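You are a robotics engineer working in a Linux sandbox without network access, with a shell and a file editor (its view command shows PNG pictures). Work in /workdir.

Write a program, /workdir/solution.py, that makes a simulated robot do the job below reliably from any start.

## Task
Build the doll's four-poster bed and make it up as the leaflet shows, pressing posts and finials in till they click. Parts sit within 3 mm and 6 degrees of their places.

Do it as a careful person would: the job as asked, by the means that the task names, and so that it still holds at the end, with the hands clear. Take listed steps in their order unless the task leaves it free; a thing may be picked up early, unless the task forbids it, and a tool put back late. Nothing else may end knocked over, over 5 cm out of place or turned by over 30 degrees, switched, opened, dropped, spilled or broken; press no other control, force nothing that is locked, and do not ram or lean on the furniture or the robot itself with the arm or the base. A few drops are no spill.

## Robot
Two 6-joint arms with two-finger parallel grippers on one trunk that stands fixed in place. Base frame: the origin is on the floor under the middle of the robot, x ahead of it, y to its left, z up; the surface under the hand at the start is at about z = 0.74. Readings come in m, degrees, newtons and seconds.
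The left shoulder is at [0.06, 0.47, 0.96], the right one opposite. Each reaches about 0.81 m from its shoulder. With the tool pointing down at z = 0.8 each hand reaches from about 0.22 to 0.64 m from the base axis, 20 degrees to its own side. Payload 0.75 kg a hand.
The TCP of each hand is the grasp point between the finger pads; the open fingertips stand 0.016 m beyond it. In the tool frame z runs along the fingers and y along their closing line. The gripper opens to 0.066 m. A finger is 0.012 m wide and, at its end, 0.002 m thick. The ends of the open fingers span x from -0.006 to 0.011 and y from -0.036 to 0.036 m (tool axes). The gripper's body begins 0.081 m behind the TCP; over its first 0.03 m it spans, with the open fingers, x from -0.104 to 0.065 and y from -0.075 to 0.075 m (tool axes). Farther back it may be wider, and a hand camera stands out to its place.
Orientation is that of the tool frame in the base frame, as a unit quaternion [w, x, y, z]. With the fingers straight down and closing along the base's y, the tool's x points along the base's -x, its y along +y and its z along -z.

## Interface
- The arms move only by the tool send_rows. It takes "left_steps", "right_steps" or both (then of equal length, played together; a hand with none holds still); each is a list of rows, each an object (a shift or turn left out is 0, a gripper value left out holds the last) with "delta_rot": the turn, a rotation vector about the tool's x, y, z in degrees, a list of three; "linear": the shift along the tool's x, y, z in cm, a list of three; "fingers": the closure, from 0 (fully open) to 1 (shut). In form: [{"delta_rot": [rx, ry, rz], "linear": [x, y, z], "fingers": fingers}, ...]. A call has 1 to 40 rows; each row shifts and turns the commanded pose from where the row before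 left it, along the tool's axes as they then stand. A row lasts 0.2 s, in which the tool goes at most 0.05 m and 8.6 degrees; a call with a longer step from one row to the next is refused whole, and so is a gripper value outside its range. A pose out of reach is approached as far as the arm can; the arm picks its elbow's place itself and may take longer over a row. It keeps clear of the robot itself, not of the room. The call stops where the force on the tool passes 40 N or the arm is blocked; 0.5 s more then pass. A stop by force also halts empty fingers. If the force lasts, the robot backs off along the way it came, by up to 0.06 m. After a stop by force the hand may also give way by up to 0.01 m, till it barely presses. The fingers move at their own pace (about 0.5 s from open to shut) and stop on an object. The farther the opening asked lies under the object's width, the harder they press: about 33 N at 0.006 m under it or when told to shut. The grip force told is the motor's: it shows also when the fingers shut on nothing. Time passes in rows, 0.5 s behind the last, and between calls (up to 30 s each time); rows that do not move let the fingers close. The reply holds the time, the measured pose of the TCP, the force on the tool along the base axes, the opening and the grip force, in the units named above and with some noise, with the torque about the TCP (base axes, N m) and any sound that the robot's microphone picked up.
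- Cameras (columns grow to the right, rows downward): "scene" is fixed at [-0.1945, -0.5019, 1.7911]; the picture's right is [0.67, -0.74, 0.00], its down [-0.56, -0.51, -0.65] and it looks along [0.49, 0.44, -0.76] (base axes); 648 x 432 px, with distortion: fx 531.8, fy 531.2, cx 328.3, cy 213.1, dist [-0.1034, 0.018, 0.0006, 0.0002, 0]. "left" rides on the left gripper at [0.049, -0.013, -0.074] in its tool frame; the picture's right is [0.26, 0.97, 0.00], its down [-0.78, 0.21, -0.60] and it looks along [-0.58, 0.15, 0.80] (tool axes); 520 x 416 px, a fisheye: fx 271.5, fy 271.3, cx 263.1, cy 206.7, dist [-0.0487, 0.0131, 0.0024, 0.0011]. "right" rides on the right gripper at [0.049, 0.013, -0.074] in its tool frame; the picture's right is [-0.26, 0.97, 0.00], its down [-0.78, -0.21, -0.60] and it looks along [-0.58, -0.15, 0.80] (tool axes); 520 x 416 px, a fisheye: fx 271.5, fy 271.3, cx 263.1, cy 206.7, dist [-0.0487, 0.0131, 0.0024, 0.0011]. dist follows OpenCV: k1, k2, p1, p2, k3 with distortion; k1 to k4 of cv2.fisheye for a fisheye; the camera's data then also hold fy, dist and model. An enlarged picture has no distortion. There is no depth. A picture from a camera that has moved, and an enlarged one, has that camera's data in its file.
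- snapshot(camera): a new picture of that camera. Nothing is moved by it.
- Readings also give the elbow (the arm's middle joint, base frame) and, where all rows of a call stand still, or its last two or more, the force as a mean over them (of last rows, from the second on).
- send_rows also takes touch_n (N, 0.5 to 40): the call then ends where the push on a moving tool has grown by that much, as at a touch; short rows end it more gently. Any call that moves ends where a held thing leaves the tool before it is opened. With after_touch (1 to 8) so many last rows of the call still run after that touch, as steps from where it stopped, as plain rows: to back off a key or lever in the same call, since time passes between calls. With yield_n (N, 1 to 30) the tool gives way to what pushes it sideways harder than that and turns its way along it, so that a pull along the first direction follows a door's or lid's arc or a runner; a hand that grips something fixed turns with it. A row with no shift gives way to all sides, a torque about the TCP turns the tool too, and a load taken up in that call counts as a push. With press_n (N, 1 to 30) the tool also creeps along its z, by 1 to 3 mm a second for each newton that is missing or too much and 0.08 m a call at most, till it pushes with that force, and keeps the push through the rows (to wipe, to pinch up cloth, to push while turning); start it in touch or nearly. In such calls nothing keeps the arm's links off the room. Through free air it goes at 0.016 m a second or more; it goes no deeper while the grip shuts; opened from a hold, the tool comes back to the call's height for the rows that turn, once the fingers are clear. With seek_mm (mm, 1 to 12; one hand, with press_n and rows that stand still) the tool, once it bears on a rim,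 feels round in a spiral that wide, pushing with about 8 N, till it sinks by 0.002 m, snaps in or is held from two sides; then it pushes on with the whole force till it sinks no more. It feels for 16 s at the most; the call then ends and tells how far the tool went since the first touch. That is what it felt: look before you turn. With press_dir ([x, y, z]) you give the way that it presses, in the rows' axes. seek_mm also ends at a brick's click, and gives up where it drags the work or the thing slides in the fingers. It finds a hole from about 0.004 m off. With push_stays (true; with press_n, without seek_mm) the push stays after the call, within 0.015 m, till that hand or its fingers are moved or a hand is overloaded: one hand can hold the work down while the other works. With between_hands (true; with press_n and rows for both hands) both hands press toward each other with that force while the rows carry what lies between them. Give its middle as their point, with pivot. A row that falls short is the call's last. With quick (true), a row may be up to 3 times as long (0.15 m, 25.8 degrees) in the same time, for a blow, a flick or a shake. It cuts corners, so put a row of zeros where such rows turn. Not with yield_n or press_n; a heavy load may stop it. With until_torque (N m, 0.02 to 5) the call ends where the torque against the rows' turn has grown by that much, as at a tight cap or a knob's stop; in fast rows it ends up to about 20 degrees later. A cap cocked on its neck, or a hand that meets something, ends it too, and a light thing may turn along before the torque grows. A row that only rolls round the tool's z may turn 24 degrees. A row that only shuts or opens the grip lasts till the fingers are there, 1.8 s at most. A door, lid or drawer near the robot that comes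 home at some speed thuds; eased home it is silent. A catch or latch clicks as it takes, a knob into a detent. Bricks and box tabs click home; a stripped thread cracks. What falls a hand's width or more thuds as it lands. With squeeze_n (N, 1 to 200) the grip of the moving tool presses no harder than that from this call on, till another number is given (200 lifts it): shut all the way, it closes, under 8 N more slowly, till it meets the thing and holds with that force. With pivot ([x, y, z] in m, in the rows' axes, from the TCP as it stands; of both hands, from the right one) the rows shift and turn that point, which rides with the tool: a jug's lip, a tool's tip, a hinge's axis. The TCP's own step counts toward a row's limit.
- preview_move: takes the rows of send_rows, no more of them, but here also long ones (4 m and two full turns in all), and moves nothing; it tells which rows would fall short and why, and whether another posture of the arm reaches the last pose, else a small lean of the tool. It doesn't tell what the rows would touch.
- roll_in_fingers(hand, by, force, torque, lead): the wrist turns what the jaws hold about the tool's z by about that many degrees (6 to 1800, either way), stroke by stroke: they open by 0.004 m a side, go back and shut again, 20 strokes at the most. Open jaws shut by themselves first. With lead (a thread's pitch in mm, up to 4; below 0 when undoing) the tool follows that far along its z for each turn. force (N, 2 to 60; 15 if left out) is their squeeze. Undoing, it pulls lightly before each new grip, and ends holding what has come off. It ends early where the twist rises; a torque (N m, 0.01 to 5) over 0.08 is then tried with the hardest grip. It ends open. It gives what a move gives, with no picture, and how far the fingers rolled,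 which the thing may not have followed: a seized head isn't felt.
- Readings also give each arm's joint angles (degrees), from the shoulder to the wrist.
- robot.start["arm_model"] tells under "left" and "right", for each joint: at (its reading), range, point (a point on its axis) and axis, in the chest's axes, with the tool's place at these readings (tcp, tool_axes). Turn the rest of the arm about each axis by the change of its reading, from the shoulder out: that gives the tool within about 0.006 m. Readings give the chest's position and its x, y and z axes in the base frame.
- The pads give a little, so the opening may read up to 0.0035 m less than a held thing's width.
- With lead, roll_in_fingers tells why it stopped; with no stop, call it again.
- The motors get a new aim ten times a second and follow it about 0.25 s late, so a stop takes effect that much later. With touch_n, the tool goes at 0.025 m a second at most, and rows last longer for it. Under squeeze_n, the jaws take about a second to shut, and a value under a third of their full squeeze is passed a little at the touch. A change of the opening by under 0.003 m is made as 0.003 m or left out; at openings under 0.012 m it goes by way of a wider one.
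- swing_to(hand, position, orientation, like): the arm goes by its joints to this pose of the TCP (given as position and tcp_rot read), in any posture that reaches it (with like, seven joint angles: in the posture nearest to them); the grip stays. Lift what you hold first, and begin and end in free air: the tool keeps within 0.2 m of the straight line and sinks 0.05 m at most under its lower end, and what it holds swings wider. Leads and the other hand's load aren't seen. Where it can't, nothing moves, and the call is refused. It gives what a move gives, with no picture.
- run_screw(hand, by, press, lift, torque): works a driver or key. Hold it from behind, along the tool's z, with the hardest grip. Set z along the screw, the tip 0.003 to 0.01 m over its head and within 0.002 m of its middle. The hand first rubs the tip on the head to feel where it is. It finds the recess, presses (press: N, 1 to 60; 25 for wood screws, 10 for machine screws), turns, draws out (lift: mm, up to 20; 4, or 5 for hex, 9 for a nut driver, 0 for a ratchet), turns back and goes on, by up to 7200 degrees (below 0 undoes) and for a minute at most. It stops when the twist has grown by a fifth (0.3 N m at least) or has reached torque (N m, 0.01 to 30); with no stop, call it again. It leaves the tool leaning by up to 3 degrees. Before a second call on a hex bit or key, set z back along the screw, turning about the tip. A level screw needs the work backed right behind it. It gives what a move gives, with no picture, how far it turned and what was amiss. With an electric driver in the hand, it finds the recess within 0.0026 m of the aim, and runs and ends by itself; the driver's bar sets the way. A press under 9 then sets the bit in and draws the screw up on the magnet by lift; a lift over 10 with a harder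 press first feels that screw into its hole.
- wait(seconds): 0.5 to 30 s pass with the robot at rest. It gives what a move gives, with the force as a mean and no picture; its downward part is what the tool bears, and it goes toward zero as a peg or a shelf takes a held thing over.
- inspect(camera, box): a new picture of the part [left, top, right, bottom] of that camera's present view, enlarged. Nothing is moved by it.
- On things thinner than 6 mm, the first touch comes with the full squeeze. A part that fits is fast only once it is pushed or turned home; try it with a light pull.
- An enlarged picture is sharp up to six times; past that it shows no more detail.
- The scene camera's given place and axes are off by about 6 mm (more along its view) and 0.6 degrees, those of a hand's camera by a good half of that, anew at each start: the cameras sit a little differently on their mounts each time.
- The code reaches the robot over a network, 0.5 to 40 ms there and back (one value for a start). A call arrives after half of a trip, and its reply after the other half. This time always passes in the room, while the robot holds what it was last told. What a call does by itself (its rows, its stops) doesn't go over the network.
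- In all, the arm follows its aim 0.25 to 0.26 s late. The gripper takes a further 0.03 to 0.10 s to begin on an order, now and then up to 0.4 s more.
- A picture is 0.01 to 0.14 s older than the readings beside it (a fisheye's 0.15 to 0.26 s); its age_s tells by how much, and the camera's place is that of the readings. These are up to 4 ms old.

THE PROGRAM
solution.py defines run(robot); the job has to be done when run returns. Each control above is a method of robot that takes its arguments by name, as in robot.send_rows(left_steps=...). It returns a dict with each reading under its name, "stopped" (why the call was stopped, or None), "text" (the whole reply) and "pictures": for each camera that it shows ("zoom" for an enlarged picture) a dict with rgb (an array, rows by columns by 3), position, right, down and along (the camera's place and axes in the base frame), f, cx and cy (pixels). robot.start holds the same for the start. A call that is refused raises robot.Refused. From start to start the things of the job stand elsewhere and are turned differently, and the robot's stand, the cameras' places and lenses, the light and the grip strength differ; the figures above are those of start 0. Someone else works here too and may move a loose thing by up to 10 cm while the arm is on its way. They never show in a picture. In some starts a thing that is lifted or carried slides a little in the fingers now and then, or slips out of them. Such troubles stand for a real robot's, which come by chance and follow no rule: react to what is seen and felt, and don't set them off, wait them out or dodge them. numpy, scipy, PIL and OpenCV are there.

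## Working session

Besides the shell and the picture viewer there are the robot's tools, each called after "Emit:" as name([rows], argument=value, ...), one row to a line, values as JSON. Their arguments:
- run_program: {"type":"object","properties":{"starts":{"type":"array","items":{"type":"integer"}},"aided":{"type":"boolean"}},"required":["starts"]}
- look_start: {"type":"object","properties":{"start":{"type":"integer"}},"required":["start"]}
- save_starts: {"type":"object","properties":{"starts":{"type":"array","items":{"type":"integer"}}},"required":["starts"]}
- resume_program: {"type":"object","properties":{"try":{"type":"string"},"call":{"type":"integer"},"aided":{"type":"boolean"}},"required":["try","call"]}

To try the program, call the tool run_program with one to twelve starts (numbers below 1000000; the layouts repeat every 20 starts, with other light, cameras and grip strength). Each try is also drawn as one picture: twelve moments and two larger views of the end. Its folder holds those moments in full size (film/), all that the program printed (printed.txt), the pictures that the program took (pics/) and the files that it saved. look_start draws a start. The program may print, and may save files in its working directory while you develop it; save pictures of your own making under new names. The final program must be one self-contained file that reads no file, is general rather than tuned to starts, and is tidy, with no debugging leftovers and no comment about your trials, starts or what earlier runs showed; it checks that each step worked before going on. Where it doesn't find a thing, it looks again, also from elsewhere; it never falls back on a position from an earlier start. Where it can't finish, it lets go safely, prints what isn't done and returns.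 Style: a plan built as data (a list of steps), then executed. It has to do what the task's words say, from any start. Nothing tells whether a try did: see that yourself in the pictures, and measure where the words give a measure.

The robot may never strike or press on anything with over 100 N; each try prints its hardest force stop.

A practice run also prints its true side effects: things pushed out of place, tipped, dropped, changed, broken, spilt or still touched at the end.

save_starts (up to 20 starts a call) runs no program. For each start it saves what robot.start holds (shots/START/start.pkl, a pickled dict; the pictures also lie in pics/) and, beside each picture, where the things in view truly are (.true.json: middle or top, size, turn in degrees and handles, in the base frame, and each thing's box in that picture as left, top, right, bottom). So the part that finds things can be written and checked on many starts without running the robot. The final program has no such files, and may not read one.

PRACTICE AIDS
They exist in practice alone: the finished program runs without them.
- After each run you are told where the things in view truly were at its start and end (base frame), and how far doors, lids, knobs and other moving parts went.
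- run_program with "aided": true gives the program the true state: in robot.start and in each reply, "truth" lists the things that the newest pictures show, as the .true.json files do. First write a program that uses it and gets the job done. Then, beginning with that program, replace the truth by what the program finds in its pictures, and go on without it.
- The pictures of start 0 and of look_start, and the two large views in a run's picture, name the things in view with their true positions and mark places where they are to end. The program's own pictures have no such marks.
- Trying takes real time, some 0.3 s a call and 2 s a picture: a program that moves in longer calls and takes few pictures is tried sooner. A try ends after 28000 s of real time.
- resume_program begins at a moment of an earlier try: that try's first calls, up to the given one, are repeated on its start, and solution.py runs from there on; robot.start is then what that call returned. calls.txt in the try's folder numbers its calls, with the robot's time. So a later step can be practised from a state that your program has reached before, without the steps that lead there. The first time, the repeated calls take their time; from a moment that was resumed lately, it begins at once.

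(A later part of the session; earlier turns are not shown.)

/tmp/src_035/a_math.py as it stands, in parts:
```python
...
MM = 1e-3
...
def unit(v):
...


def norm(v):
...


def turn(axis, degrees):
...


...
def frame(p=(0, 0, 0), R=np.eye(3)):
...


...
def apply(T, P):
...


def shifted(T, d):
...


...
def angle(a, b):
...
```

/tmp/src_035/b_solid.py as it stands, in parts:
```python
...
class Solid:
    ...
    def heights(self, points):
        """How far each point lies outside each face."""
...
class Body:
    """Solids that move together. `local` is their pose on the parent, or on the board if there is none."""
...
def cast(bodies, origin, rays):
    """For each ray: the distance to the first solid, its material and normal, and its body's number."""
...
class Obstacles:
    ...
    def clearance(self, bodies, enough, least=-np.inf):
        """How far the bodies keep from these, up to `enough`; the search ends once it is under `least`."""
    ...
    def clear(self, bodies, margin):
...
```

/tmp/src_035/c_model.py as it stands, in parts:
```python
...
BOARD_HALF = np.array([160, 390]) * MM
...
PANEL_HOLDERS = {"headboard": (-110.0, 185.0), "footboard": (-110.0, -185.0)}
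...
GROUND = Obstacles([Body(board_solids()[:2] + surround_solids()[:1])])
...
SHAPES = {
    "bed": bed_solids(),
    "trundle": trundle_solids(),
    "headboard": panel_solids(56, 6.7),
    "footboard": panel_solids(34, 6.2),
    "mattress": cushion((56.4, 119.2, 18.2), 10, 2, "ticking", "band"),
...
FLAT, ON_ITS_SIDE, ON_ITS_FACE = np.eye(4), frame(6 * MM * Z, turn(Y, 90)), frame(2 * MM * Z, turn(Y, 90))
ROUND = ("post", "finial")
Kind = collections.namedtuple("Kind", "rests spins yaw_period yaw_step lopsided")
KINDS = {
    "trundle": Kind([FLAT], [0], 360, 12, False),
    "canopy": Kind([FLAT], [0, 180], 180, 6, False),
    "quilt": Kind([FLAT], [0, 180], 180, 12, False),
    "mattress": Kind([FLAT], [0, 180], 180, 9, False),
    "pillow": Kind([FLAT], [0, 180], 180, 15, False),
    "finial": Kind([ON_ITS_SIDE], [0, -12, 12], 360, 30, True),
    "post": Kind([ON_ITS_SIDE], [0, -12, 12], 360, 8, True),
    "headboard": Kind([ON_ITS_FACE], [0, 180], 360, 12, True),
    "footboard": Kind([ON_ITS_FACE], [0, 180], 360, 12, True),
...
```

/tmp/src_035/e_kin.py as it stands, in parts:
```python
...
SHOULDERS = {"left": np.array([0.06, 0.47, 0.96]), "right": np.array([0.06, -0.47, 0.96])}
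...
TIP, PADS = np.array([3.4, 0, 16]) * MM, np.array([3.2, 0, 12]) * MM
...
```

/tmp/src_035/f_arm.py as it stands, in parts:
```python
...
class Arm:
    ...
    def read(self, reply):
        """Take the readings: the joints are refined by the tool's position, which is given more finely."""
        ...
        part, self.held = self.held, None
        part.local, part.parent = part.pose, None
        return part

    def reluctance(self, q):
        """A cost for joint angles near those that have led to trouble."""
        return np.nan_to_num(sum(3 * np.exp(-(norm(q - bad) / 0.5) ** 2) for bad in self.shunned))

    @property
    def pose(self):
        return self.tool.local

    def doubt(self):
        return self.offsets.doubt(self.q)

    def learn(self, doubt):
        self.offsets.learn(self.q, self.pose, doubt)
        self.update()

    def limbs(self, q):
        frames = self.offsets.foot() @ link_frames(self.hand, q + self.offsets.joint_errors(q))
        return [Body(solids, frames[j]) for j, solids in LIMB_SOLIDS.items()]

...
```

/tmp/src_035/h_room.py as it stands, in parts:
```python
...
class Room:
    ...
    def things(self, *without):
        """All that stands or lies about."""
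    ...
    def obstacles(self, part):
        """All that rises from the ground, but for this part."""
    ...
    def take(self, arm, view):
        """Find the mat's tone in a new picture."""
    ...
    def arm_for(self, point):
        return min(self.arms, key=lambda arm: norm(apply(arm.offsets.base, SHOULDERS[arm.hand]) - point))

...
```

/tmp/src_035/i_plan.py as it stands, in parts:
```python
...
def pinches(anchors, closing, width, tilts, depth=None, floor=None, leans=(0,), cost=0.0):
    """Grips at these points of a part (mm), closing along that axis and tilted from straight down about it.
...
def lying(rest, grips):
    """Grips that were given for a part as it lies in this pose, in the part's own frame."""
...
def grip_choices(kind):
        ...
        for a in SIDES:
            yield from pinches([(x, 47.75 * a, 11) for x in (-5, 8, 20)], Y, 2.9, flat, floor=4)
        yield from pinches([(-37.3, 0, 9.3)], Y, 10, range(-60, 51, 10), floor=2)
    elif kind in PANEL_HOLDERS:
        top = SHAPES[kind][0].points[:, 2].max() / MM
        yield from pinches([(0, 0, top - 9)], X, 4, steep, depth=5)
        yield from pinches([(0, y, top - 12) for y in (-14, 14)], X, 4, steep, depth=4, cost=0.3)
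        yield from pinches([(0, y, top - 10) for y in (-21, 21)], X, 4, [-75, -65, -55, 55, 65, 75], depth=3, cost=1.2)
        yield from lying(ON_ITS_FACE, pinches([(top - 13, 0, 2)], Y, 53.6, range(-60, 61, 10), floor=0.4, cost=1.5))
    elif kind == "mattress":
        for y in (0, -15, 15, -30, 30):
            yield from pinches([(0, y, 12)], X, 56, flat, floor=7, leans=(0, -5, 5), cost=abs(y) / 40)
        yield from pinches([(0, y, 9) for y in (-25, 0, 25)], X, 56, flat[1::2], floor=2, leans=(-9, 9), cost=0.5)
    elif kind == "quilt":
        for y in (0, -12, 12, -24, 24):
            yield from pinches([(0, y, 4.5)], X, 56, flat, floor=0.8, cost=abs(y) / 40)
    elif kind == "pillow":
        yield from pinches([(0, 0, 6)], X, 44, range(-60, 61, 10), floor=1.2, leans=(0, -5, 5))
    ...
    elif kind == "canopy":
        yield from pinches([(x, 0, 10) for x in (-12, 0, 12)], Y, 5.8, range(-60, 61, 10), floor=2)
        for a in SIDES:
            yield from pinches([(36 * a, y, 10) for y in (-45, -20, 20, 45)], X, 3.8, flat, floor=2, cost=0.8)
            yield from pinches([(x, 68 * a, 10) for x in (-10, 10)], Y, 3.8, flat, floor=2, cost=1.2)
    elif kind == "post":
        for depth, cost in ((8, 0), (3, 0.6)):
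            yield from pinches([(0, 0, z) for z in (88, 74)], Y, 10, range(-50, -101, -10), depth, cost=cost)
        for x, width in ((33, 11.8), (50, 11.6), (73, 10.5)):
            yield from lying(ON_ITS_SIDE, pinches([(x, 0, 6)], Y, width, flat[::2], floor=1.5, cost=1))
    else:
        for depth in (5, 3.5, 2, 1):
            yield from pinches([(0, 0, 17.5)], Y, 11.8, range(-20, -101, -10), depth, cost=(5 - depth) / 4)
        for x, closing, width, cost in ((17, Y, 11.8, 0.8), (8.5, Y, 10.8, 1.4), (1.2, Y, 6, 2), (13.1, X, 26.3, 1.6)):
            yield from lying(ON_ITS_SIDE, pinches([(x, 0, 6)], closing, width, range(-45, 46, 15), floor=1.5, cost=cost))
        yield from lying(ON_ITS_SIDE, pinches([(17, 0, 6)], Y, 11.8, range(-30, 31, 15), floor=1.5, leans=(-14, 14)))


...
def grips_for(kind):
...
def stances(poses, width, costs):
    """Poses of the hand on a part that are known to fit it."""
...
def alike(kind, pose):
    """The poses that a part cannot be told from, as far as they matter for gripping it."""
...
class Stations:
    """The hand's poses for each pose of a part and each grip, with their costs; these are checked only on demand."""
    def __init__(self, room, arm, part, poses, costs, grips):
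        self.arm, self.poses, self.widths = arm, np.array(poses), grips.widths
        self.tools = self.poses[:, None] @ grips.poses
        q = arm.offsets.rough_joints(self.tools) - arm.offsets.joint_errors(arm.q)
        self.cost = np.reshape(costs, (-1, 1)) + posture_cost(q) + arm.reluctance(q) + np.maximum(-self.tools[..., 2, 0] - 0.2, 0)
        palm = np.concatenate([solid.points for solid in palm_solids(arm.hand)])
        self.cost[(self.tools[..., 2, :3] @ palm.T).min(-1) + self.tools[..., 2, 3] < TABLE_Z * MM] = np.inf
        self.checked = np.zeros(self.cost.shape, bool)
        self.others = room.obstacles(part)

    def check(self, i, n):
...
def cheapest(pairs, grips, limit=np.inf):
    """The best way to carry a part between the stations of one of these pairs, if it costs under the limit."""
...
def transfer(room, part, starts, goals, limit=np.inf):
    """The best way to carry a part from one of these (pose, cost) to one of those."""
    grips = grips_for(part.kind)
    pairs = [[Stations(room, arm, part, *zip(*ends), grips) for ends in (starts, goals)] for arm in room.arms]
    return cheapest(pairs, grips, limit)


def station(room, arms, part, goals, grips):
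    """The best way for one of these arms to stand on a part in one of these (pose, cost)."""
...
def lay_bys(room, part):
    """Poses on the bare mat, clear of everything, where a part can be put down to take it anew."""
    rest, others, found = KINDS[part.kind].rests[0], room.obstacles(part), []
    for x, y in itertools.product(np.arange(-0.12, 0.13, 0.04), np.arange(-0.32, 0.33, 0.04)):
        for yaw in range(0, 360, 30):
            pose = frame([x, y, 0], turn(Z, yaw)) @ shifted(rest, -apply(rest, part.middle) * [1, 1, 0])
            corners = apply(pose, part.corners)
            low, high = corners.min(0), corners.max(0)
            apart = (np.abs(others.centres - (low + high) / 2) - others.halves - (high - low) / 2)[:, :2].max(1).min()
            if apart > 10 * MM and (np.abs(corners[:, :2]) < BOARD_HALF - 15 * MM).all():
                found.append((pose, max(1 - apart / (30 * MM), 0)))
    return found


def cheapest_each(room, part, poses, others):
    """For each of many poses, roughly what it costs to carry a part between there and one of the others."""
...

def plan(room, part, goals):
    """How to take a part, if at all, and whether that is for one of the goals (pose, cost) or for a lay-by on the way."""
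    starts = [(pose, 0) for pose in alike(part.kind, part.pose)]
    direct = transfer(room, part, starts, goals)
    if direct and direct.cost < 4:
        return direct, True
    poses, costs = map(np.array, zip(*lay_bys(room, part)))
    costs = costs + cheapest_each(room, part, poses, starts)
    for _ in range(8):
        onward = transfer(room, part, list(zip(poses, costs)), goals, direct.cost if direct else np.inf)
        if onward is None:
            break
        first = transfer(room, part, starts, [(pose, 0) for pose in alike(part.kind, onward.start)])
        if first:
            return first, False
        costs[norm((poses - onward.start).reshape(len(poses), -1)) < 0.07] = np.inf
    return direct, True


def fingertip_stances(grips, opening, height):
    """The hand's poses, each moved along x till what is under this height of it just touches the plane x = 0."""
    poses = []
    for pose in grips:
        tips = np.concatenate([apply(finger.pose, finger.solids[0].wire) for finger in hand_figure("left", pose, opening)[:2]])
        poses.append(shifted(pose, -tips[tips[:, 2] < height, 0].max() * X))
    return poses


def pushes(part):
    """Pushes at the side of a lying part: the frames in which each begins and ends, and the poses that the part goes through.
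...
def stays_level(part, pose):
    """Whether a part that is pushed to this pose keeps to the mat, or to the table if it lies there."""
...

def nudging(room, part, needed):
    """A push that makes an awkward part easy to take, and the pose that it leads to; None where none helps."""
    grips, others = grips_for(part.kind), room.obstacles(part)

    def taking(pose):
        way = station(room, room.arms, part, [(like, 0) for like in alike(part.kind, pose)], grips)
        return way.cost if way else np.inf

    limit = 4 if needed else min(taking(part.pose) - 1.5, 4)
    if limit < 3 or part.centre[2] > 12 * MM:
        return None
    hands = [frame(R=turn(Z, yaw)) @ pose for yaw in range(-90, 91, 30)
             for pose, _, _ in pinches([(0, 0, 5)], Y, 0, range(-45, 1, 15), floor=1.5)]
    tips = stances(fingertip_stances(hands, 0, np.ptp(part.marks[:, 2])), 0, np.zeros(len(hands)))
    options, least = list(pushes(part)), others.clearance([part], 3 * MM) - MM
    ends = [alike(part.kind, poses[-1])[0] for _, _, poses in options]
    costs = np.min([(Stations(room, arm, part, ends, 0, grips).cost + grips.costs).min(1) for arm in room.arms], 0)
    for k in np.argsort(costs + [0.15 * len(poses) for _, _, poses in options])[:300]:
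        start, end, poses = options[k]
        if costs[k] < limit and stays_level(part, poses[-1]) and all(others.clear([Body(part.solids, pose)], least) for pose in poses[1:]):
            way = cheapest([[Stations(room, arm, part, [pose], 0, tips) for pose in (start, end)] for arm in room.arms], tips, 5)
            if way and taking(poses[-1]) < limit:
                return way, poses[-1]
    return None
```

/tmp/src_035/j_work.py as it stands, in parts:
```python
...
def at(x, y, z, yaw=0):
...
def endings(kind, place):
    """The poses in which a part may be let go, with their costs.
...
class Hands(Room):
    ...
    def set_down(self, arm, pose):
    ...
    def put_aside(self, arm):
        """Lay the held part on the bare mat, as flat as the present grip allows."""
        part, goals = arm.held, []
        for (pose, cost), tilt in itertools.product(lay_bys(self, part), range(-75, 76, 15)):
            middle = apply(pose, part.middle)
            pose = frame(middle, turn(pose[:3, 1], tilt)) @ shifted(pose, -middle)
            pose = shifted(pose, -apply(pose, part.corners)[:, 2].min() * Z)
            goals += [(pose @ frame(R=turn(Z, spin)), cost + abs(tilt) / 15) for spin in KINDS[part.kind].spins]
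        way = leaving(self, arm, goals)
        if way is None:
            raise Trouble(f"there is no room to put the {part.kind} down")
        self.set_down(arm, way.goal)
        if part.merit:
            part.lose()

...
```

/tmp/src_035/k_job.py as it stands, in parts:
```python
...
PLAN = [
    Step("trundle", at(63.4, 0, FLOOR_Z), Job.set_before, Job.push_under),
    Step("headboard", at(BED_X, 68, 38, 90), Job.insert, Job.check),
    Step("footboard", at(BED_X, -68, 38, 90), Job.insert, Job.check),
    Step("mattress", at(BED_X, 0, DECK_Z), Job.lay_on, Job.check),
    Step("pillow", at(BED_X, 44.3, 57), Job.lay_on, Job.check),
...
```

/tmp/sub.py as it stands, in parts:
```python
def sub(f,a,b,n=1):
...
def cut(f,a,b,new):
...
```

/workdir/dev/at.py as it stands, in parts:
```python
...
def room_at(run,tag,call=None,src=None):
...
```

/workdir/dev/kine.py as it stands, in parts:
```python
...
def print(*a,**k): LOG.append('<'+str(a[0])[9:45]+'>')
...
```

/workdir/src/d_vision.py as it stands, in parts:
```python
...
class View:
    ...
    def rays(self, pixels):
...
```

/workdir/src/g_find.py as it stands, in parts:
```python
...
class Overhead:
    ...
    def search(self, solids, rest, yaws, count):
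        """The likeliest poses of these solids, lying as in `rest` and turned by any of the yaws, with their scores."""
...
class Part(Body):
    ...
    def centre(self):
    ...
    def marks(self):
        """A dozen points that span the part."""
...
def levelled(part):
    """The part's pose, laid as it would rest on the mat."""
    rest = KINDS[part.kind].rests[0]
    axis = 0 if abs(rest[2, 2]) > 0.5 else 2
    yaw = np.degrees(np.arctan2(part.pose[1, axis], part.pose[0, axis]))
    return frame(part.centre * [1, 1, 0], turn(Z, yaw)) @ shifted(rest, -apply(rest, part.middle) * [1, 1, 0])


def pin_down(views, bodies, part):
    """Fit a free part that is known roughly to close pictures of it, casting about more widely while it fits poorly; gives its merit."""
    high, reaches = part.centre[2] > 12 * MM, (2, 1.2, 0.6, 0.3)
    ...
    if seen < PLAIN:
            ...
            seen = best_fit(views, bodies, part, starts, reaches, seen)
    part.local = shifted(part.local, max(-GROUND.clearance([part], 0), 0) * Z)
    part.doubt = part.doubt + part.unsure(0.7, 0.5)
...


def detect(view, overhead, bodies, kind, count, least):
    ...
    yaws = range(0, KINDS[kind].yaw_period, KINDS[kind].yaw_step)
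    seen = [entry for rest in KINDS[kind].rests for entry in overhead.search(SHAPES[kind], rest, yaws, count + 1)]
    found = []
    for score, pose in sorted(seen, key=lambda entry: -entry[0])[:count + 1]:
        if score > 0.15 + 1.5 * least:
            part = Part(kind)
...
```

```bash
cd /workdir; export OMP_NUM_THREADS=1 OPENBLAS_NUM_THREADS=1
python3 - <<'E'
exec(open('/tmp/sub.py').read())
cut('src/i_plan.py','    rest, others, found = KINDS','            pose = frame([x, y, 0], turn(Z, yaw))','''    rests, others, found = [KINDS[part.kind].rest] + [FLAT] * (part.kind in PANEL_HOLDERS), room.obstacles(part), []
    for x, y in itertools.product(np.arange(-0.12, 0.13, 0.04), np.arange(-0.32, 0.33, 0.04)):
        for rest, yaw in itertools.product(rests, range(0, 360, 30)):
''')
sub('src/i_plan.py','where a part can be put down to take it anew."""','where a part can be put down to take it anew; a panel may stand on its edge."""')
s=open('src/c_model.py').read()
s=s.replace('"rests spins','"rest spins').replace('Kind([FLAT]','Kind(FLAT').replace('Kind([ON_ITS_SIDE]','Kind(ON_ITS_SIDE').replace('Kind([ON_ITS_FACE]','Kind(ON_ITS_FACE')
open('src/c_model.py','w').write(s)
sub('src/g_find.py','rest = KINDS[part.kind].rests[0]','rest = KINDS[part.kind].rest')
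cut('src/g_find.py','    seen = [entry for rest in','        if score > 0.15','''    found = []
    for score, pose in overhead.search(SHAPES[kind], KINDS[kind].rest, yaws, count + 1):
''')
sub('src/g_find.py','''    part.local = shifted(part.local, max(-GROUND''','''    heights = [np.sort(apply(pose, part.corners)[:, 2]) for pose in (part.pose, levelled(part))]
    if part.kind not in ROUND and np.abs(heights[0] - heights[1]).max() < 2.2 * MM:
        part.local = levelled(part)
    part.local = shifted(part.local, max(-GROUND''')
sub('src/j_work.py','''        self.set_down(arm, way.goal)
        if part.merit:
''','''        part.home = way.goal
        self.set_down(arm, way.goal)
        if part.merit:
''')
E
grep -n "rests" src/*.py dev/kine.py
cat > dev/mc.py <<'E'
# offline: mc.py RUN STEP N [seed]: lets the part of that step fall at random places, and tells whether there is a way on
exec(open('/workdir/dev/at.py').read())
def field(R,p):
    xs,ys=np.arange(-.25,.3,.0015),np.arange(-.5,.5,.0015); P=np.stack([*np.meshgrid(xs,ys,indexing='ij'),np.zeros((len(xs),len(ys)))],-1).reshape(-1,3)
    o=np.array([0,0,300.]); B=[R.board,Body(R.surround.solids[:2]),*R.things(p)[3:]]; rays=unit(P-o)
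    d=cast(B,o,rays)[0]; return np.nan_to_num(o[2]+d*rays[:,2],neginf=-1).reshape(len(xs),-1)
def fall(p,H,xy,yaw):
    W=np.concatenate([s.wire for s in p.solids])-p.middle; rest=KINDS[p.kind].rest[:3,:3]
    def z(t):
        Rm=Rotation.from_rotvec(np.radians([*t,0])).as_matrix()@turn(Z,yaw)@rest; Q=W@Rm.T+[*xy,0]
        i=np.clip(np.round((Q[:,:2]-[-.25,-.5])/.0015).astype(int),0,np.array(H.shape)-1)
        return (H[i[:,0],i[:,1]]-Q[:,2]).max(),Rm
    t=np.zeros(2); best=z(t)[0]
    for step in (6,2,.7):
        while True:
            o=[(z(t+step*np.array([np.cos(a),np.sin(a)]))[0],a) for a in np.arange(16)*np.pi/8]; b,a=min(o)
            if b>best-1e-5: break
            best=b; t=t+step*np.array([np.cos(a),np.sin(a)])
    return frame([*xy,best],z(t)[1])@frame(-p.middle),norm(t)
def samples(run,k,n,seed=0):
    R=room_at(run,'survey' if k==1 else f'{k-1:02d}_{PLAN[k-2].kind}'); step=PLAN[k-1]
    p=max((p for p in R.parts if p.kind==step.kind and not p.placed),key=lambda p:p.merit); a,b=p.centre[:2],(R.bed.pose@step.place)[:2,3]
    H=field(R,p); rng=np.random.default_rng(seed); sig={'post':.045,'finial':.07}.get(p.kind,.025)
    while n:
        xy=a+(b-a)*rng.random()+sig*rng.normal(size=2)
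        if not(-.18<xy[0]<.175 and abs(xy[1])<.43): continue
        p.local,t=fall(p,H,xy,rng.uniform(0,360))
        if t>48 or p.centre[2]>.075 or R.obstacles(p).clearance([p],0)<-.002: continue
        n-=1; yield R,p,step,t
def verdict(R,p,step):
    way,final=plan(R,p,endings(p.kind,R.bed.pose@step.place)); push=nudging(R,p,way is None)
    return ('push' if push else 'NONE' if way is None else 'direct' if final else 'layby'),(push[0].cost if push else way.cost if way else 0)
if __name__=='__main__':
    import collections
    for spec in sys.argv[2:]:
        run,k=spec.split(':'); C=collections.Counter(); T=time.time(); bad=[]
        for R,p,step,t in samples(run,int(k),int(sys.argv[1])):
            v,c=verdict(R,p,step); C[v]+=1
            if v=='NONE': bad.append(f"{(p.centre*1e3).round().astype(int)} y{np.degrees(np.arctan2(*p.pose[1::-1,0 if abs(KINDS[p.kind].rest[2,2])>.5 else 2])):.0f} t{t:.0f}")
        print(spec,p.kind,dict(C),f'{time.time()-T:.0f}s','; '.join(bad),flush=True)
E
(timeout 560 python3 dev/mc.py 20 035_start114:3 035_start114:7 035_start114:10 > /tmp/o1 2>&1 &  timeout 560 python3 dev/mc.py 20 035_start112:3 035_start112:7 035_start112:10 > /tmp/o2 2>&1; wait); cat /tmp/o1 /tmp/o2
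```

```text
src/i_plan.py:192:    rests, others, found = [KINDS[part.kind].rest] + [FLAT] * (part.kind in PANEL_HOLDERS), room.obstacles(part), []
src/i_plan.py:194:        for rest, yaw in itertools.product(rests, range(0, 360, 30)):
035_start114:3 footboard {'NONE': 7, 'layby': 6, 'push': 7} 66s [  5 -95  20] y6 t0; [  43 -116   14] y61 t27; [ 42 -74  38] y146 t42; [   6 -132   11] y-6 t18; [  22 -130   11] y140 t19; [  69 -115   15] y51 t26; [ -98 -141    9] y-26 t14
035_start114:7 post {'layby': 7, 'NONE': 9, 'direct': 4} 46s [125 -27  40] y-95 t22; [ 116 -144    6] y140 t2; [ 122 -142   15] y112 t13; [ 156 -141    6] y86 t3; [ 139 -138    6] y54 t7; [ 134 -175    6] y19 t18; [135 -70  22] y-98 t3; [118 -97  23] y173 t8; [122 -98  38] y100 t40
035_start114:10 post {'layby': 9, 'NONE': 6, 'direct': 5} 84s [ 37 -46  59] y54 t47; [  65 -122    6] y-7 t1; [131 -46  30] y118 t32; [ 75 -40  73] y54 t4; [84 50 75] y179 t7; [119  26  45] y-46 t46
035_start112:3 footboard {'NONE': 8, 'layby': 4, 'push': 6, 'direct': 2} 120s [  5 -95  20] y6 t0; [  44 -116   14] y61 t27; [ 43 -74  38] y146 t42; [   7 -132   11] y-7 t19; [  23 -130   11] y140 t19; [  70 -115   15] y51 t26; [  -9 -162    8] y19 t12; [ -97 -141    9] y-26 t14
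035_start112:7 post {'layby': 8, 'NONE': 2, 'direct': 9, 'push': 1} 65s [125 -29  40] y-95 t23; [ 156 -141    6] y86 t3
035_start112:10 post {'layby': 3, 'direct': 12, 'NONE': 5} 150s [  65 -122    6] y-7 t1; [131 -46  30] y117 t33; [ 76 -41  73] y54 t14; [84 49 75] y179 t7; [119  25  44] y-48 t44
```

```bash
cd /workdir; export OMP_NUM_THREADS=1 OPENBLAS_NUM_THREADS=1
python3 - <<'E'
exec(open('/tmp/sub.py').read())
cut('src/i_plan.py','def plan(room','def fingertip_stances','''def plan(room, part, goals, stops=2):
    """How to take a part, if at all, and whether that is for one of the goals (pose, cost) or for one of so many lay-bys on the way."""
    starts = [(pose, 0) for pose in alike(part.kind, part.pose)]
    direct = transfer(room, part, starts, goals)
    if direct and direct.cost < 4:
        return direct, True
    poses, costs = map(np.array, zip(*lay_bys(room, part)))
    costs, halfway = costs + np.minimum(cheapest_each(room, part, poses, starts), 30), []
    for _ in range(8):
        onward = transfer(room, part, list(zip(poses, costs)), goals, direct.cost if direct else np.inf)
        if onward is None:
            break
        ends = [(pose, 0) for pose in alike(part.kind, onward.start)]
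        first = transfer(room, part, starts, ends)
        if first:
            return first, False
        costs[norm((poses - onward.start).reshape(len(poses), -1)) < 0.07] = np.inf
        halfway += ends
    if direct or not halfway or stops < 2:
        return direct, True
    return plan(room, part, halfway, stops - 1)[0], False


''')
sub('src/i_plan.py','''        yield from lying(ON_ITS_FACE, pinches([(top - 13, 0, 2)], Y, 53.6, range(-60, 61, 10), floor=0.4, cost=1.5))
''','''        for x, cost in ((top - 13, 1.5), (top / 2 - 4, 2), (4, 3)):
            yield from lying(ON_ITS_FACE, pinches([(x, 0, 2)], Y, 53.6, range(-60, 61, 10), floor=0.4, cost=cost))
        yield from lying(ON_ITS_FACE, pinches([(top / 2, 0, 2)], X, top, flat[::2], floor=0.4, leans=(0, -8, 8), cost=2.5))
''')
sub('src/i_plan.py','''        for x, width in ((33, 11.8), (50, 11.6), (73, 10.5)):
            yield from lying(ON_ITS_SIDE, pinches([(x, 0, 6)], Y, width, flat[::2], floor=1.5, cost=1))
''','''        for x, width, cost in ((14, 12.6, 2), (33, 11.8, 1), (50, 11.6, 1), (73, 10.5, 1), (88, 10, 1.3), (107, 12, 2)):
            yield from lying(ON_ITS_SIDE, pinches([(x, 0, 6)], Y, width, flat[::2], floor=1.5, cost=cost))
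            yield from lying(ON_ITS_SIDE, pinches([(x, 0, 6)], Y, width, range(-60, 61, 20), floor=3.5, cost=cost + 1.2))
''')
sub('src/c_model.py','"post": Kind(ON_ITS_SIDE, [0, -12, 12]','"post": Kind(ON_ITS_SIDE, [0, -12, 12, -24, 24, -40, 40, -60, 60]')
E
(timeout 570 python3 dev/mc.py 20 035_start114:3 035_start114:7 035_start114:10 > /tmp/o1 2>&1 &  timeout 570 python3 dev/mc.py 20 035_start112:3 035_start112:7 035_start112:10 > /tmp/o2 2>&1; wait); cat /tmp/o1 /tmp/o2
```

```text
035_start114:3 footboard {'NONE': 2, 'layby': 15, 'push': 3} 266s [  5 -95  20] y6 t0; [ 42 -74  38] y146 t42
035_start112:3 footboard {'NONE': 3, 'layby': 10, 'push': 5, 'direct': 2} 264s [  5 -95  20] y6 t0; [  44 -116   14] y61 t27; [ 43 -74  38] y146 t42
035_start112:7 post {'layby': 8, 'direct': 12} 91s 
```

```bash
cd /workdir; export OMP_NUM_THREADS=1 OPENBLAS_NUM_THREADS=1
cat > /tmp/t.py <<'E'
exec(open('/workdir/dev/mc.py').read().replace("__name__=='__main__'","0"))
import cProfile,pstats
pr=cProfile.Profile(); pr.enable()
for R,p,step,t in samples('035_start114',7,6):
    T=time.time(); v=verdict(R,p,step); print((p.centre*1e3).round(),round(t),v,round(time.time()-T),flush=True)
pr.disable(); pstats.Stats(pr).sort_stats('cumtime').print_stats(18)
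E
(timeout 400 python3 dev/mc.py 20 035_start112:10 > /tmp/o2 2>&1 & timeout 400 python3 /tmp/t.py | cut -c1-140; wait); cat /tmp/o2; sed -n 1,103p src/e_kin.py | grep -n "def \|^[A-Z_]* =" 
```

```text
[100. -74.  70.] 24 ('layby', np.float64(2.021970203415191)) 5
[125. -27.  40.] 22 ('NONE', 0) 125
[  47. -140.    6.] 10 ('layby', np.float64(1.4453777447509748)) 4
[  99. -138.   20.] 7 ('layby', np.float64(2.27687615898917)) 3
[ 95. -63.  72.] 1 ('direct', np.float64(3.8069783003178026)) 8
[ 110. -139.    6.] 1 ('layby', np.float64(3.9391550779581257)) 5
         31598339 function calls (31596854 primitive calls) in 154.200 seconds

   Ordered by: cumulative time
   List reduced from 342 to 18 due to restriction <18>

   ncalls  tottime  percall  cumtime  percall filename:lineno(function)
        6    0.001    0.000  150.963   25.160 <string>:30(verdict)
      7/6    0.018    0.003  149.047   24.841 /workdir/src/i_plan.py:214(plan)
       47    0.008    0.000  144.267    3.070 /workdir/src/i_plan.py:175(transfer)
       52    1.414    0.027  138.739    2.668 /workdir/src/i_plan.py:155(cheapest)
    16033    0.244    0.000  133.236    0.008 /workdir/src/i_plan.py:119(check)
    16033    0.587    0.000  132.991    0.008 /workdir/src/i_plan.py:134(crowding)
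    16033    1.633    0.000   64.640    0.004 /workdir/src/i_plan.py:124(room_to_open)
    84501    7.879    0.000   63.484    0.001 /workdir/src/b_solid.py:125(clearance)
    70402    0.378    0.000   57.884    0.001 /workdir/src/b_solid.py:138(clear)
    28624    0.696    0.000   50.513    0.002 /workdir/src/f_arm.py:33(joint_errors)
    28624    1.282    0.000   44.544    0.002 /workdir/src/f_arm.py:26(terms)
     7153    0.191    0.000   43.432    0.006 /workdir/src/f_arm.py:42(joints)
    28624    5.857    0.000   40.127    0.001 /workdir/src/e_kin.py:40(gravity_torques)
   907417   19.785    0.000   19.785    0.000 {method 'reduce' of 'numpy.ufunc' objects}
     6939    0.285    0.000   15.888    0.002 /workdir/src/f_arm.py:169(limbs)
   433166    0.819    0.000   12.683    0.000 {method 'max' of 'numpy.ndarray' objects}


035_start112:10 post {'layby': 4, 'direct': 14, 'push': 1, 'NONE': 1} 349s [131 -46  30] y117 t33
6:HANDS = ("left", "right")
7:SHOULDERS = {"left": np.array([0.06, 0.47, 0.96]), "right": np.array([0.06, -0.47, 0.96])}
8:AXES = np.array([Z, Y, Y, Z, Y, Z])
9:LINKS = np.array([[0, 0, 0], [0.0595, 0, 0.3], [0, 0, 0.2], [0, 0, 0.1], [0, 0, 0.0697], [0, 0, 0.13]])
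10:RANGES = np.radians([[-90, 90], [-65, 69.7], [20, 168], [-165, 165], [6, 124], [-173, 173]])
11:LIMITS = np.radians([[-85, 85], [-60, 70.5], [24, 165], [-160, 160], [9, 122], [-170, 170]])
12:LINK_MASSES = np.array([0, 0.79, 0.32, 0.41, 0.12, 0.71])
15:def link_frames(hand, q):
25:def chain(hand, q):
31:def tool_pose(hand, q):
35:def jacobian(hand, q):
40:def gravity_torques(hand, q):
47:def joints_for(hand, T):
61:def slack(q):
68:FULL_OPENING = 66 * MM
71:def camera_mount(hand):
77:def finger_solids(side):
86:def palm_solids(hand):
97:def hand_figure(hand, T, opening):
102:FINGERS = {side: finger_solids(side) for side in SIDES}
103:LIMB_SOLIDS = {1: [box((-30, 85), (-52, 52), (-30, 330), "black")], 2: [box((-28, 28), (-42, 42), (-30, 320), "black")]}
```

```bash
cd /workdir; export OMP_NUM_THREADS=1 OPENBLAS_NUM_THREADS=1
python3 - <<'E'
exec(open('/tmp/sub.py').read())
sub('src/i_plan.py','''    direct = transfer(room, part, starts, goals)
    if direct and direct.cost < 4:
''','''    if station(room, room.arms, part, starts, grips_for(part.kind)) is None:
        return None, False
    direct = transfer(room, part, starts, goals)
    if direct and direct.cost < 4:
''')
E
cat > /tmp/t.py <<'E'
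exec(open('/workdir/dev/mc.py').read().replace("__name__=='__main__'","0"))
for spec in sys.argv[1:]:
    run,k=spec.split(':'); k=int(k); R=room_at('035_start'+run,f'f{k:02d}'); step=PLAN[k-1]
    p=min((p for p in R.parts if p.kind==step.kind and not p.placed),key=lambda p:p.centre[2] if p.merit else 9)
    if p.kind!='post' and p.centre[2]<.004: p.local=levelled(p)
    T=time.time(); way,final=plan(R,p,endings(p.kind,R.bed.pose@step.place)); push=nudging(R,p,way is None)
    print(spec,(p.centre*1e3).round(),way and (round(way.cost,1),final,round(angle(way.take[:3,2],-Z)),round(angle(way.leave[:3,2],-Z)),round(angle(way.goal[:3,2],Z))),push and round(push[0].cost,1),round(time.time()-T),flush=True)
E
cp /tmp/t.py dev/stuck.py; (python3 /tmp/t.py 111:7 114:10 109:3 > /tmp/o1 2>&1 & python3 /tmp/t.py 101:3 102:3 103:3 117:3 >/tmp/o2 2>&1; wait); cat /tmp/o1 /tmp/o2
```

```text
111:7 [ 162. -130.    6.] (np.float64(6.5), False, 51, 61, 90) None 8
114:10 [ 172. -179.   -1.] None None 1
109:3 [  83. -142.    9.] None None 5
101:3 [ -10. -137.    2.] None 0.8 21
102:3 [-121. -126.    2.] (np.float64(3.4), False, 40, 50, 0) None 2
103:3 [ -99. -129.    2.] (np.float64(4.3), False, 50, 40, 0) None 4
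117:3 [ -64. -193.    2.] None 0.0 18
```

```bash
cd /workdir; export OMP_NUM_THREADS=1 OPENBLAS_NUM_THREADS=1
python3 - <<'E'
exec(open('/tmp/sub.py').read())
sub('src/i_plan.py','''    costs, halfway = costs + np.minimum(cheapest_each(room, part, poses, starts), 30), []
''','''    detours = [(pose, 20) for pose in poses if np.allclose(pose[2, :3], KINDS[part.kind].rest[2, :3])]
    costs, halfway = costs + cheapest_each(room, part, poses, starts + detours), []
''')
cut('src/i_plan.py','def nudging',None,'''def nudging(room, part, needed):
    """A push that makes an awkward part easy to take, and the pose that it leads to; None where none helps.

    If one is needed and none gets so far, it is the one that brings the part nearest to an arm.
    """
    grips, others = grips_for(part.kind), room.obstacles(part)

    def taking(pose):
        way = station(room, room.arms, part, [(like, 0) for like in alike(part.kind, pose)], grips)
        return way.cost if way else np.inf

    def distance(pose):
        return min(norm(arm.shoulder - apply(pose, part.middle)) for arm in room.arms)

    @functools.cache
    def pushing(k):
        start, end, poses = options[k]
        free = stays_level(part, poses[-1]) and all(others.clear([Body(part.solids, pose)], least) for pose in poses[1:])
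        return free and cheapest([[Stations(room, arm, part, [pose], 0, tips) for pose in (start, end)] for arm in room.arms], tips, 5)

    limit = 4 if needed else min(taking(part.pose) - 1.5, 4)
    if limit < 3 or part.centre[2] > (40 if needed else 12) * MM:
        return None
    hands = [frame(R=turn(Z, yaw)) @ pose for yaw in range(0, 360, 30)
             for pose, _, _ in pinches([(0, 0, 5)], Y, 0, range(-45, 1, 15), floor=1.5)]
    tips = stances(fingertip_stances(hands, 0, np.ptp(part.marks[:, 2])), 0, [max(-pose[0, 2], 0) for pose in hands])
    options, least = list(pushes(part)), others.clearance([part], 3 * MM) - MM
    if not options:
        return None
    ends = [alike(part.kind, poses[-1])[0] for _, _, poses in options]
    costs = np.min([(Stations(room, arm, part, ends, 0, grips).cost + grips.costs).min(1) for arm in room.arms], 0)
    for k in np.argsort(costs + [0.15 * len(poses) for _, _, poses in options])[:300]:
        if costs[k] < limit and pushing(k) and taking(ends[k]) < limit:
            return pushing(k), ends[k]
    for k in np.argsort([distance(end) for end in ends]):
        if needed and distance(ends[k]) < distance(part.pose) and pushing(k):
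            return pushing(k), ends[k]
    return None
''')
sub('src/f_arm.py','''    def doubt(self):
        return self.offsets.doubt(self.q)
''','''    @property
    def shoulder(self):
        return apply(self.offsets.base, SHOULDERS[self.hand])

    def doubt(self):
        return self.offsets.doubt(self.q)
''')
sub('src/h_room.py','norm(apply(arm.offsets.base, SHOULDERS[arm.hand]) - point)','norm(arm.shoulder - point)')
sub('dev/stuck.py','push and round(push[0].cost,1)',"push and (round(push[0].cost,1),((apply(push[1],p.middle)-p.centre)*1e3).round(),round(angle(push[0].take[:3,2],-Z)))")
E
(python3 dev/stuck.py 111:7 114:10 109:3 > /tmp/o1 2>&1 & python3 dev/stuck.py 101:3 102:3 103:3 117:3 >/tmp/o2 2>&1; wait); cat /tmp/o1 /tmp/o2
```

```text
111:7 [ 162. -130.    6.] (np.float64(6.5), False, 51, 61, 90) None 9
114:10 [ 172. -179.   -1.] None None 1
109:3 [  83. -142.    9.] None None 9
101:3 [ -10. -137.    2.] None (np.float64(0.8), array([-7.,  0.,  0.]), 15) 25
102:3 [-121. -126.    2.] (np.float64(3.4), False, 40, 50, 0) None 2
103:3 [ -99. -129.    2.] (np.float64(4.3), False, 50, 40, 0) None 5
117:3 [ -64. -193.    2.] None (np.float64(0.0), array([-2.,  5.,  0.]), 0) 18
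```

```bash
cd /workdir; export OMP_NUM_THREADS=1 OPENBLAS_NUM_THREADS=1
cat > /tmp/t.py <<'E'
exec(open('/workdir/dev/mc.py').read().replace("__name__=='__main__'","0"))
np.set_printoptions(precision=2)
_tr=transfer
def transfer(room,part,starts,goals,limit=np.inf):
    w=_tr(room,part,starts,goals,limit)
    print(len(starts),len(goals),w and (round(w.cost,1),w.arm.hand,w.width,w.start[:3,3],w.start[:3,2],w.start[:3,0],round(angle(w.take[:3,2],-Z)),'->',w.goal[:3,3],round(angle(w.leave[:3,2],-Z))))
    return w
R=room_at('035_start101','f03'); step=PLAN[2]; p=[p for p in R.parts if p.kind=='footboard'][0]; p.local=levelled(p)
print(plan(R,p,endings(p.kind,R.bed.pose@step.place))[0] is None)
E
python3 /tmp/t.py | sed 's/np.float64//g;s/array//g' | cut -c1-200
cat > /tmp/t2.py <<'E'
exec(open('/workdir/dev/mc.py').read().replace("__name__=='__main__'","0"))
for run,k in (('114',10),('109',3)):
    R=room_at('035_start'+run,f'f{k:02d}'); step=PLAN[k-1]
    p=min((p for p in R.parts if p.kind==step.kind and not p.placed),key=lambda p:p.centre[2] if p.merit else 9)
    O=list(pushes(p)); others=R.obstacles(p); least=others.clearance([p],3*MM)-MM
    A=[o for o in O if stays_level(p,o[2][-1])]; B=[o for o in A if all(others.clear([Body(p.solids,q)],least) for q in o[2][1:])]
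    print(run,p.pose[:3,:3].round(2).tolist(),least,len(O),len(A),len(B),sorted({(int(np.degrees(np.arctan2(o[0][1,0],o[0][0,0])).round()),*(o[0][:3,3]*1e3).round().astype(int).tolist()) for o in B}))
E
python3 /tmp/t2.py
```

```text
2 2 None
440 2 ((3.7), 'right', (0.004), ([-0.12, -0.04,  0.  ]), ([0., 0., 1.]), ([-0.5 , -0.87,  0.  ]), 30, '->', ([ 0.08, -0.07,  0.04]), 30)
2 2 None
440 2 ((3.9), 'right', (0.004), ([-0.12, -0.08,  0.  ]), ([0., 0., 1.]), ([-0.5 ,  0.87,  0.  ]), 15, '->', ([ 0.08, -0.07,  0.04]), 15)
2 2 None
440 2 ((4.0), 'right', (0.004), ([-0.12,  0.04,  0.  ]), ([0., 0., 1.]), ([-0.87, -0.5 ,  0.  ]), 30, '->', ([ 0.08, -0.07,  0.04]), 30)
2 2 None
440 2 ((4.0), 'right', (0.004), ([-0.08, -0.  ,  0.  ]), ([0., 0., 1.]), ([0.87, 0.5 , 0.  ]), 30, '->', ([ 0.08, -0.07,  0.04]), 30)
2 2 None
440 2 ((4.1), 'right', (0.004), ([-0.08, -0.12,  0.  ]), ([0., 0., 1.]), ([-0., -1.,  0.]), 30, '->', ([ 0.08, -0.07,  0.04]), 30)
2 2 None
440 2 ((4.1), 'right', (0.004), ([-0.08,  0.04,  0.  ]), ([0., 0., 1.]), ([1., 0., 0.]), 30, '->', ([ 0.08, -0.07,  0.04]), 30)
2 2 None
440 2 ((4.2), 'right', (0.004), ([-0.08, -0.04,  0.  ]), ([0., 0., 1.]), ([-0., -1.,  0.]), 15, '->', ([ 0.08, -0.07,  0.04]), 15)
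2 2 None
440 2 ((4.3), 'right', (0.004), ([ 0.  , -0.12,  0.  ]), ([0., 0., 1.]), ([0., 1., 0.]), 30, '->', ([ 0.08, -0.07,  0.04]), 30)
2 2 None
2 16 None
440 16 ((3.1), 'right', (0.004), ([-0.12, -0.08,  0.  ]), ([0., 0., 1.]), ([-0.5 ,  0.87,  0.  ]), 0, '->', ([-0.12, -0.08,  0.  ]), 0)
2 2 None
440 16 ((3.2), 'left', (0.004), ([-0.04,  0.28,  0.  ]), ([0., 0., 1.]), ([0., 1., 0.]), 0, '->', ([-0.12,  0.04,  0.  ]), 0)
2 2 None
440 16 ((3.2), 'left', (0.004), ([-0.04,  0.32,  0.  ]), ([0., 0., 1.]), ([-0.87, -0.5 ,  0.  ]), 0, '->', ([-0.12,  0.04,  0.  ]), 0)
2 2 None
440 16 ((3.2), 'left', (0.004), ([-0.04,  0.32,  0.  ]), ([0., 0., 1.]), ([-0.5 , -0.87,  0.  ]), 0, '->', ([-0.12,  0.04,  0.  ]), 0)
2 2 None
440 16 ((3.2), 'left', (0.004), ([-0.04,  0.28,  0.  ]), ([0., 0., 1.]), ([0.5 , 0.87, 0.  ]), 0, '->', ([-0.12,  0.04,  0.  ]), 0)
2 2 None
440 16 ((3.3), 'left', (0.004), ([-0.12,  0.08,  0.  ]), ([0., 0., 1.]), ([-0.87, -0.5 ,  0.  ]), 0, '->', ([-0.12,  0.04,  0.  ]), 0)
2 2 None
440 16 ((3.3), 'left', (0.004), ([0.  , 0.32, 0.  ]), ([0., 0., 1.]), ([-0., -1.,  0.]), 0, '->', ([-0.12,  0.04,  0.  ]), 0)
2 2 None
440 16 ((3.3), 'left', (0.004), ([-0.04,  0.32,  0.  ]), ([0., 0., 1.]), ([-0.5 ,  0.87,  0.  ]), 0, '->', ([-0.12,  0.04,  0.  ]), 0)
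2 2 None
True
114 [[-0.72, -0.69, -0.05], [-0.03, -0.04, 1.0], [-0.69, 0.72, 0.01]] 0.0014791249912229085 315 122 4 [(-105, 177, -121, -8), (105, 179, -246, -8)]
109 [[0.18, -0.83, -0.52], [-0.32, -0.55, 0.77], [-0.93, 0.03, -0.36]] -0.0010309215310336768 60 60 40 [(-165, 112, -122, 1), (-165, 115, -127, 1), (-150, 113, -124, 1), (-150, 116, -129, 1), (-135, 111, -121, 1), (-135, 114, -126, 1), (15, 51, -156, 1), (15, 54, -161, 1), (30, 50, -154, 1), (30, 53, -159, 1), (45, 52, -157, 1), (45, 55, -162, 1)]
```

```bash
cd /workdir; export OMP_NUM_THREADS=1 OPENBLAS_NUM_THREADS=1; sed -n 66,103p src/e_kin.py
python3 - <<'E'
exec(open('/tmp/sub.py').read())
sub('src/i_plan.py','''        self.checked = np.zeros(self.cost.shape, bool)
''','''        tips = self.tools[..., 2, :] @ [*TIP, 1] - np.abs(self.tools[..., 2, :2] @ np.diag([5 * MM, 0.5]) * np.c_[np.ones(len(self.widths)), self.widths]).sum(-1)
        self.checked = np.zeros(self.cost.shape, bool)
''')
cut('src/i_plan.py','        tips = self.tools[..., 2, :] @','        self.checked =','''        up = np.moveaxis(self.tools[..., 2, :], -1, 0)
        tips = up[3] + up[2] * TIP[2] - np.abs(up[1]) * self.widths / 2 - np.abs(up[0]) * 4 * MM
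        self.cost[(tips < -MM) & (np.abs(self.tools[..., :2, 3]) < BOARD_HALF - 0.04).all(-1)] = np.inf
''')
sub('src/i_plan.py','''    detours = [(pose, 20) for pose in poses if np.allclose''','''    detours = [(pose, 20) for pose in poses[::5] if stops > 1 and np.allclose''')
E
(python3 dev/stuck.py 111:7 117:3 > /tmp/o1 2>&1 & python3 dev/stuck.py 101:3 102:3 103:3  >/tmp/o2 2>&1; wait); cat /tmp/o1 /tmp/o2
```

```text
# The hand, in mm of the tool's frame.
TIP, PADS = np.array([3.4, 0, 16]) * MM, np.array([3.2, 0, 12]) * MM
FULL_OPENING = 66 * MM


def camera_mount(hand):
    a = 1 if hand == "left" else -1
    axes = np.c_[[a * 0.256, 0.9666, 0], [-0.776, a * 0.206, -0.597], [-0.577, a * 0.153, 0.802]]
    return frame(np.array([48.8, -a * 13, -74.2]) * MM, Rotation.from_matrix(axes).as_matrix())


def finger_solids(side):
    """A shut finger's tip and its root."""
    sections = [(16, -1.54, 8.34, -0.13, 1.73), (-28, -17.56, 16.92, 4.39, 21.58), (-33, -19.4, 17.9, 4.9, 23.5),
                (-50, -27, 28, 6.7, 26.3), (-81, -21, 21, 7.5, 28)]
    corners = [[(x, side * y, s[0]) for x in s[1:3] for y in s[3:]] for s in sections]
    return [Solid(np.concatenate(corners[:2]), "black"), Solid(np.concatenate(corners[1:]), "black")]


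@functools.cache
def palm_solids(hand):
    """What lies behind the fingers, with some mm to spare: rail, motor, the two cameras."""
    side = -13 if hand == "left" else 13
    mount = [(-36, -112), (-36, -138), (-78, -143), (-119, -121), (-107, -90), (-70, -106)]
    cube = [(20, -94), (50, -100), (71, -82), (60, -66), (38, -79), (20, -84)]
    return [box((-26, 26), (-79, 79), (-104, -77), "black"), box((-41, 35), (-34, 34), (-104, -80), "black"),
            box((-41, 30), (-38, 38), (-215, -104), "black"),
            Solid([(x, y, z) for x, z in mount for y in (-27, 27)], "black"),
            Solid([(x, y, z) for x, z in cube for y in about(side, 14)], "black")]


def hand_figure(hand, T, opening):
    """The bodies of a hand at this pose: two fingers and the palm."""
    return [*(Body(FINGERS[side], T @ frame(side * opening / 2 * Y)) for side in SIDES), Body(palm_solids(hand), T)]


FINGERS = {side: finger_solids(side) for side in SIDES}
LIMB_SOLIDS = {1: [box((-30, 85), (-52, 52), (-30, 330), "black")], 2: [box((-28, 28), (-42, 42), (-30, 320), "black")]}
111:7 [ 162. -130.    6.] (np.float64(6.5), False, 51, 61, 90) None 7
117:3 [ -64. -193.    2.] None (np.float64(0.0), array([-2.,  5.,  0.]), 0) 20
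101:3 [ -10. -137.    2.] None (np.float64(0.8), array([-7.,  0.,  0.]), 15) 26
102:3 [-121. -126.    2.] (np.float64(3.4), False, 40, 50, 0) None 2
103:3 [ -99. -129.    2.] (np.float64(4.3), False, 50, 40, 0) None 4
```

```bash
cd /workdir; export OMP_NUM_THREADS=1 OPENBLAS_NUM_THREADS=1
python3 - <<'E'
exec(open('/tmp/sub.py').read())
cut('src/i_plan.py','    grips = grips_for(part.kind)\n    return np.min([(Stations(room, arm, part, poses','\n\ndef plan(','''    grips, costs = grips_for(part.kind), []
    for arm in room.arms:
        ends = Stations(room, arm, part, *zip(*others), grips)
        for n, _ in itertools.product(range(len(grips.poses)), range(12)):
            i = ends.cost[:, n].argmin()
            if np.isfinite(ends.cost[i, n]) and not ends.checked[i, n]:
                ends.check(i, n)
        costs.append((Stations(room, arm, part, poses, 0, grips).cost + grips.costs + ends.cost.min(0)).min(1))
    return np.min(costs, 0)
''')
E
(python3 dev/stuck.py 111:7 117:3 > /tmp/o1 2>&1 & python3 dev/stuck.py 101:3 102:3 103:3  >/tmp/o2 2>&1; wait); cat /tmp/o1 /tmp/o2
```

```text
111:7 [ 162. -130.    6.] (np.float64(6.5), False, 51, 61, 90) None 20
117:3 [ -64. -193.    2.] (np.float64(2.3), False, 10, 10, 90) None 25
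101:3 [ -10. -137.    2.] (np.float64(2.0), False, 0, 0, 90) None 23
102:3 [-121. -126.    2.] (np.float64(3.4), False, 40, 50, 0) None 9
103:3 [ -99. -129.    2.] (np.float64(4.3), False, 50, 40, 0) None 11
```

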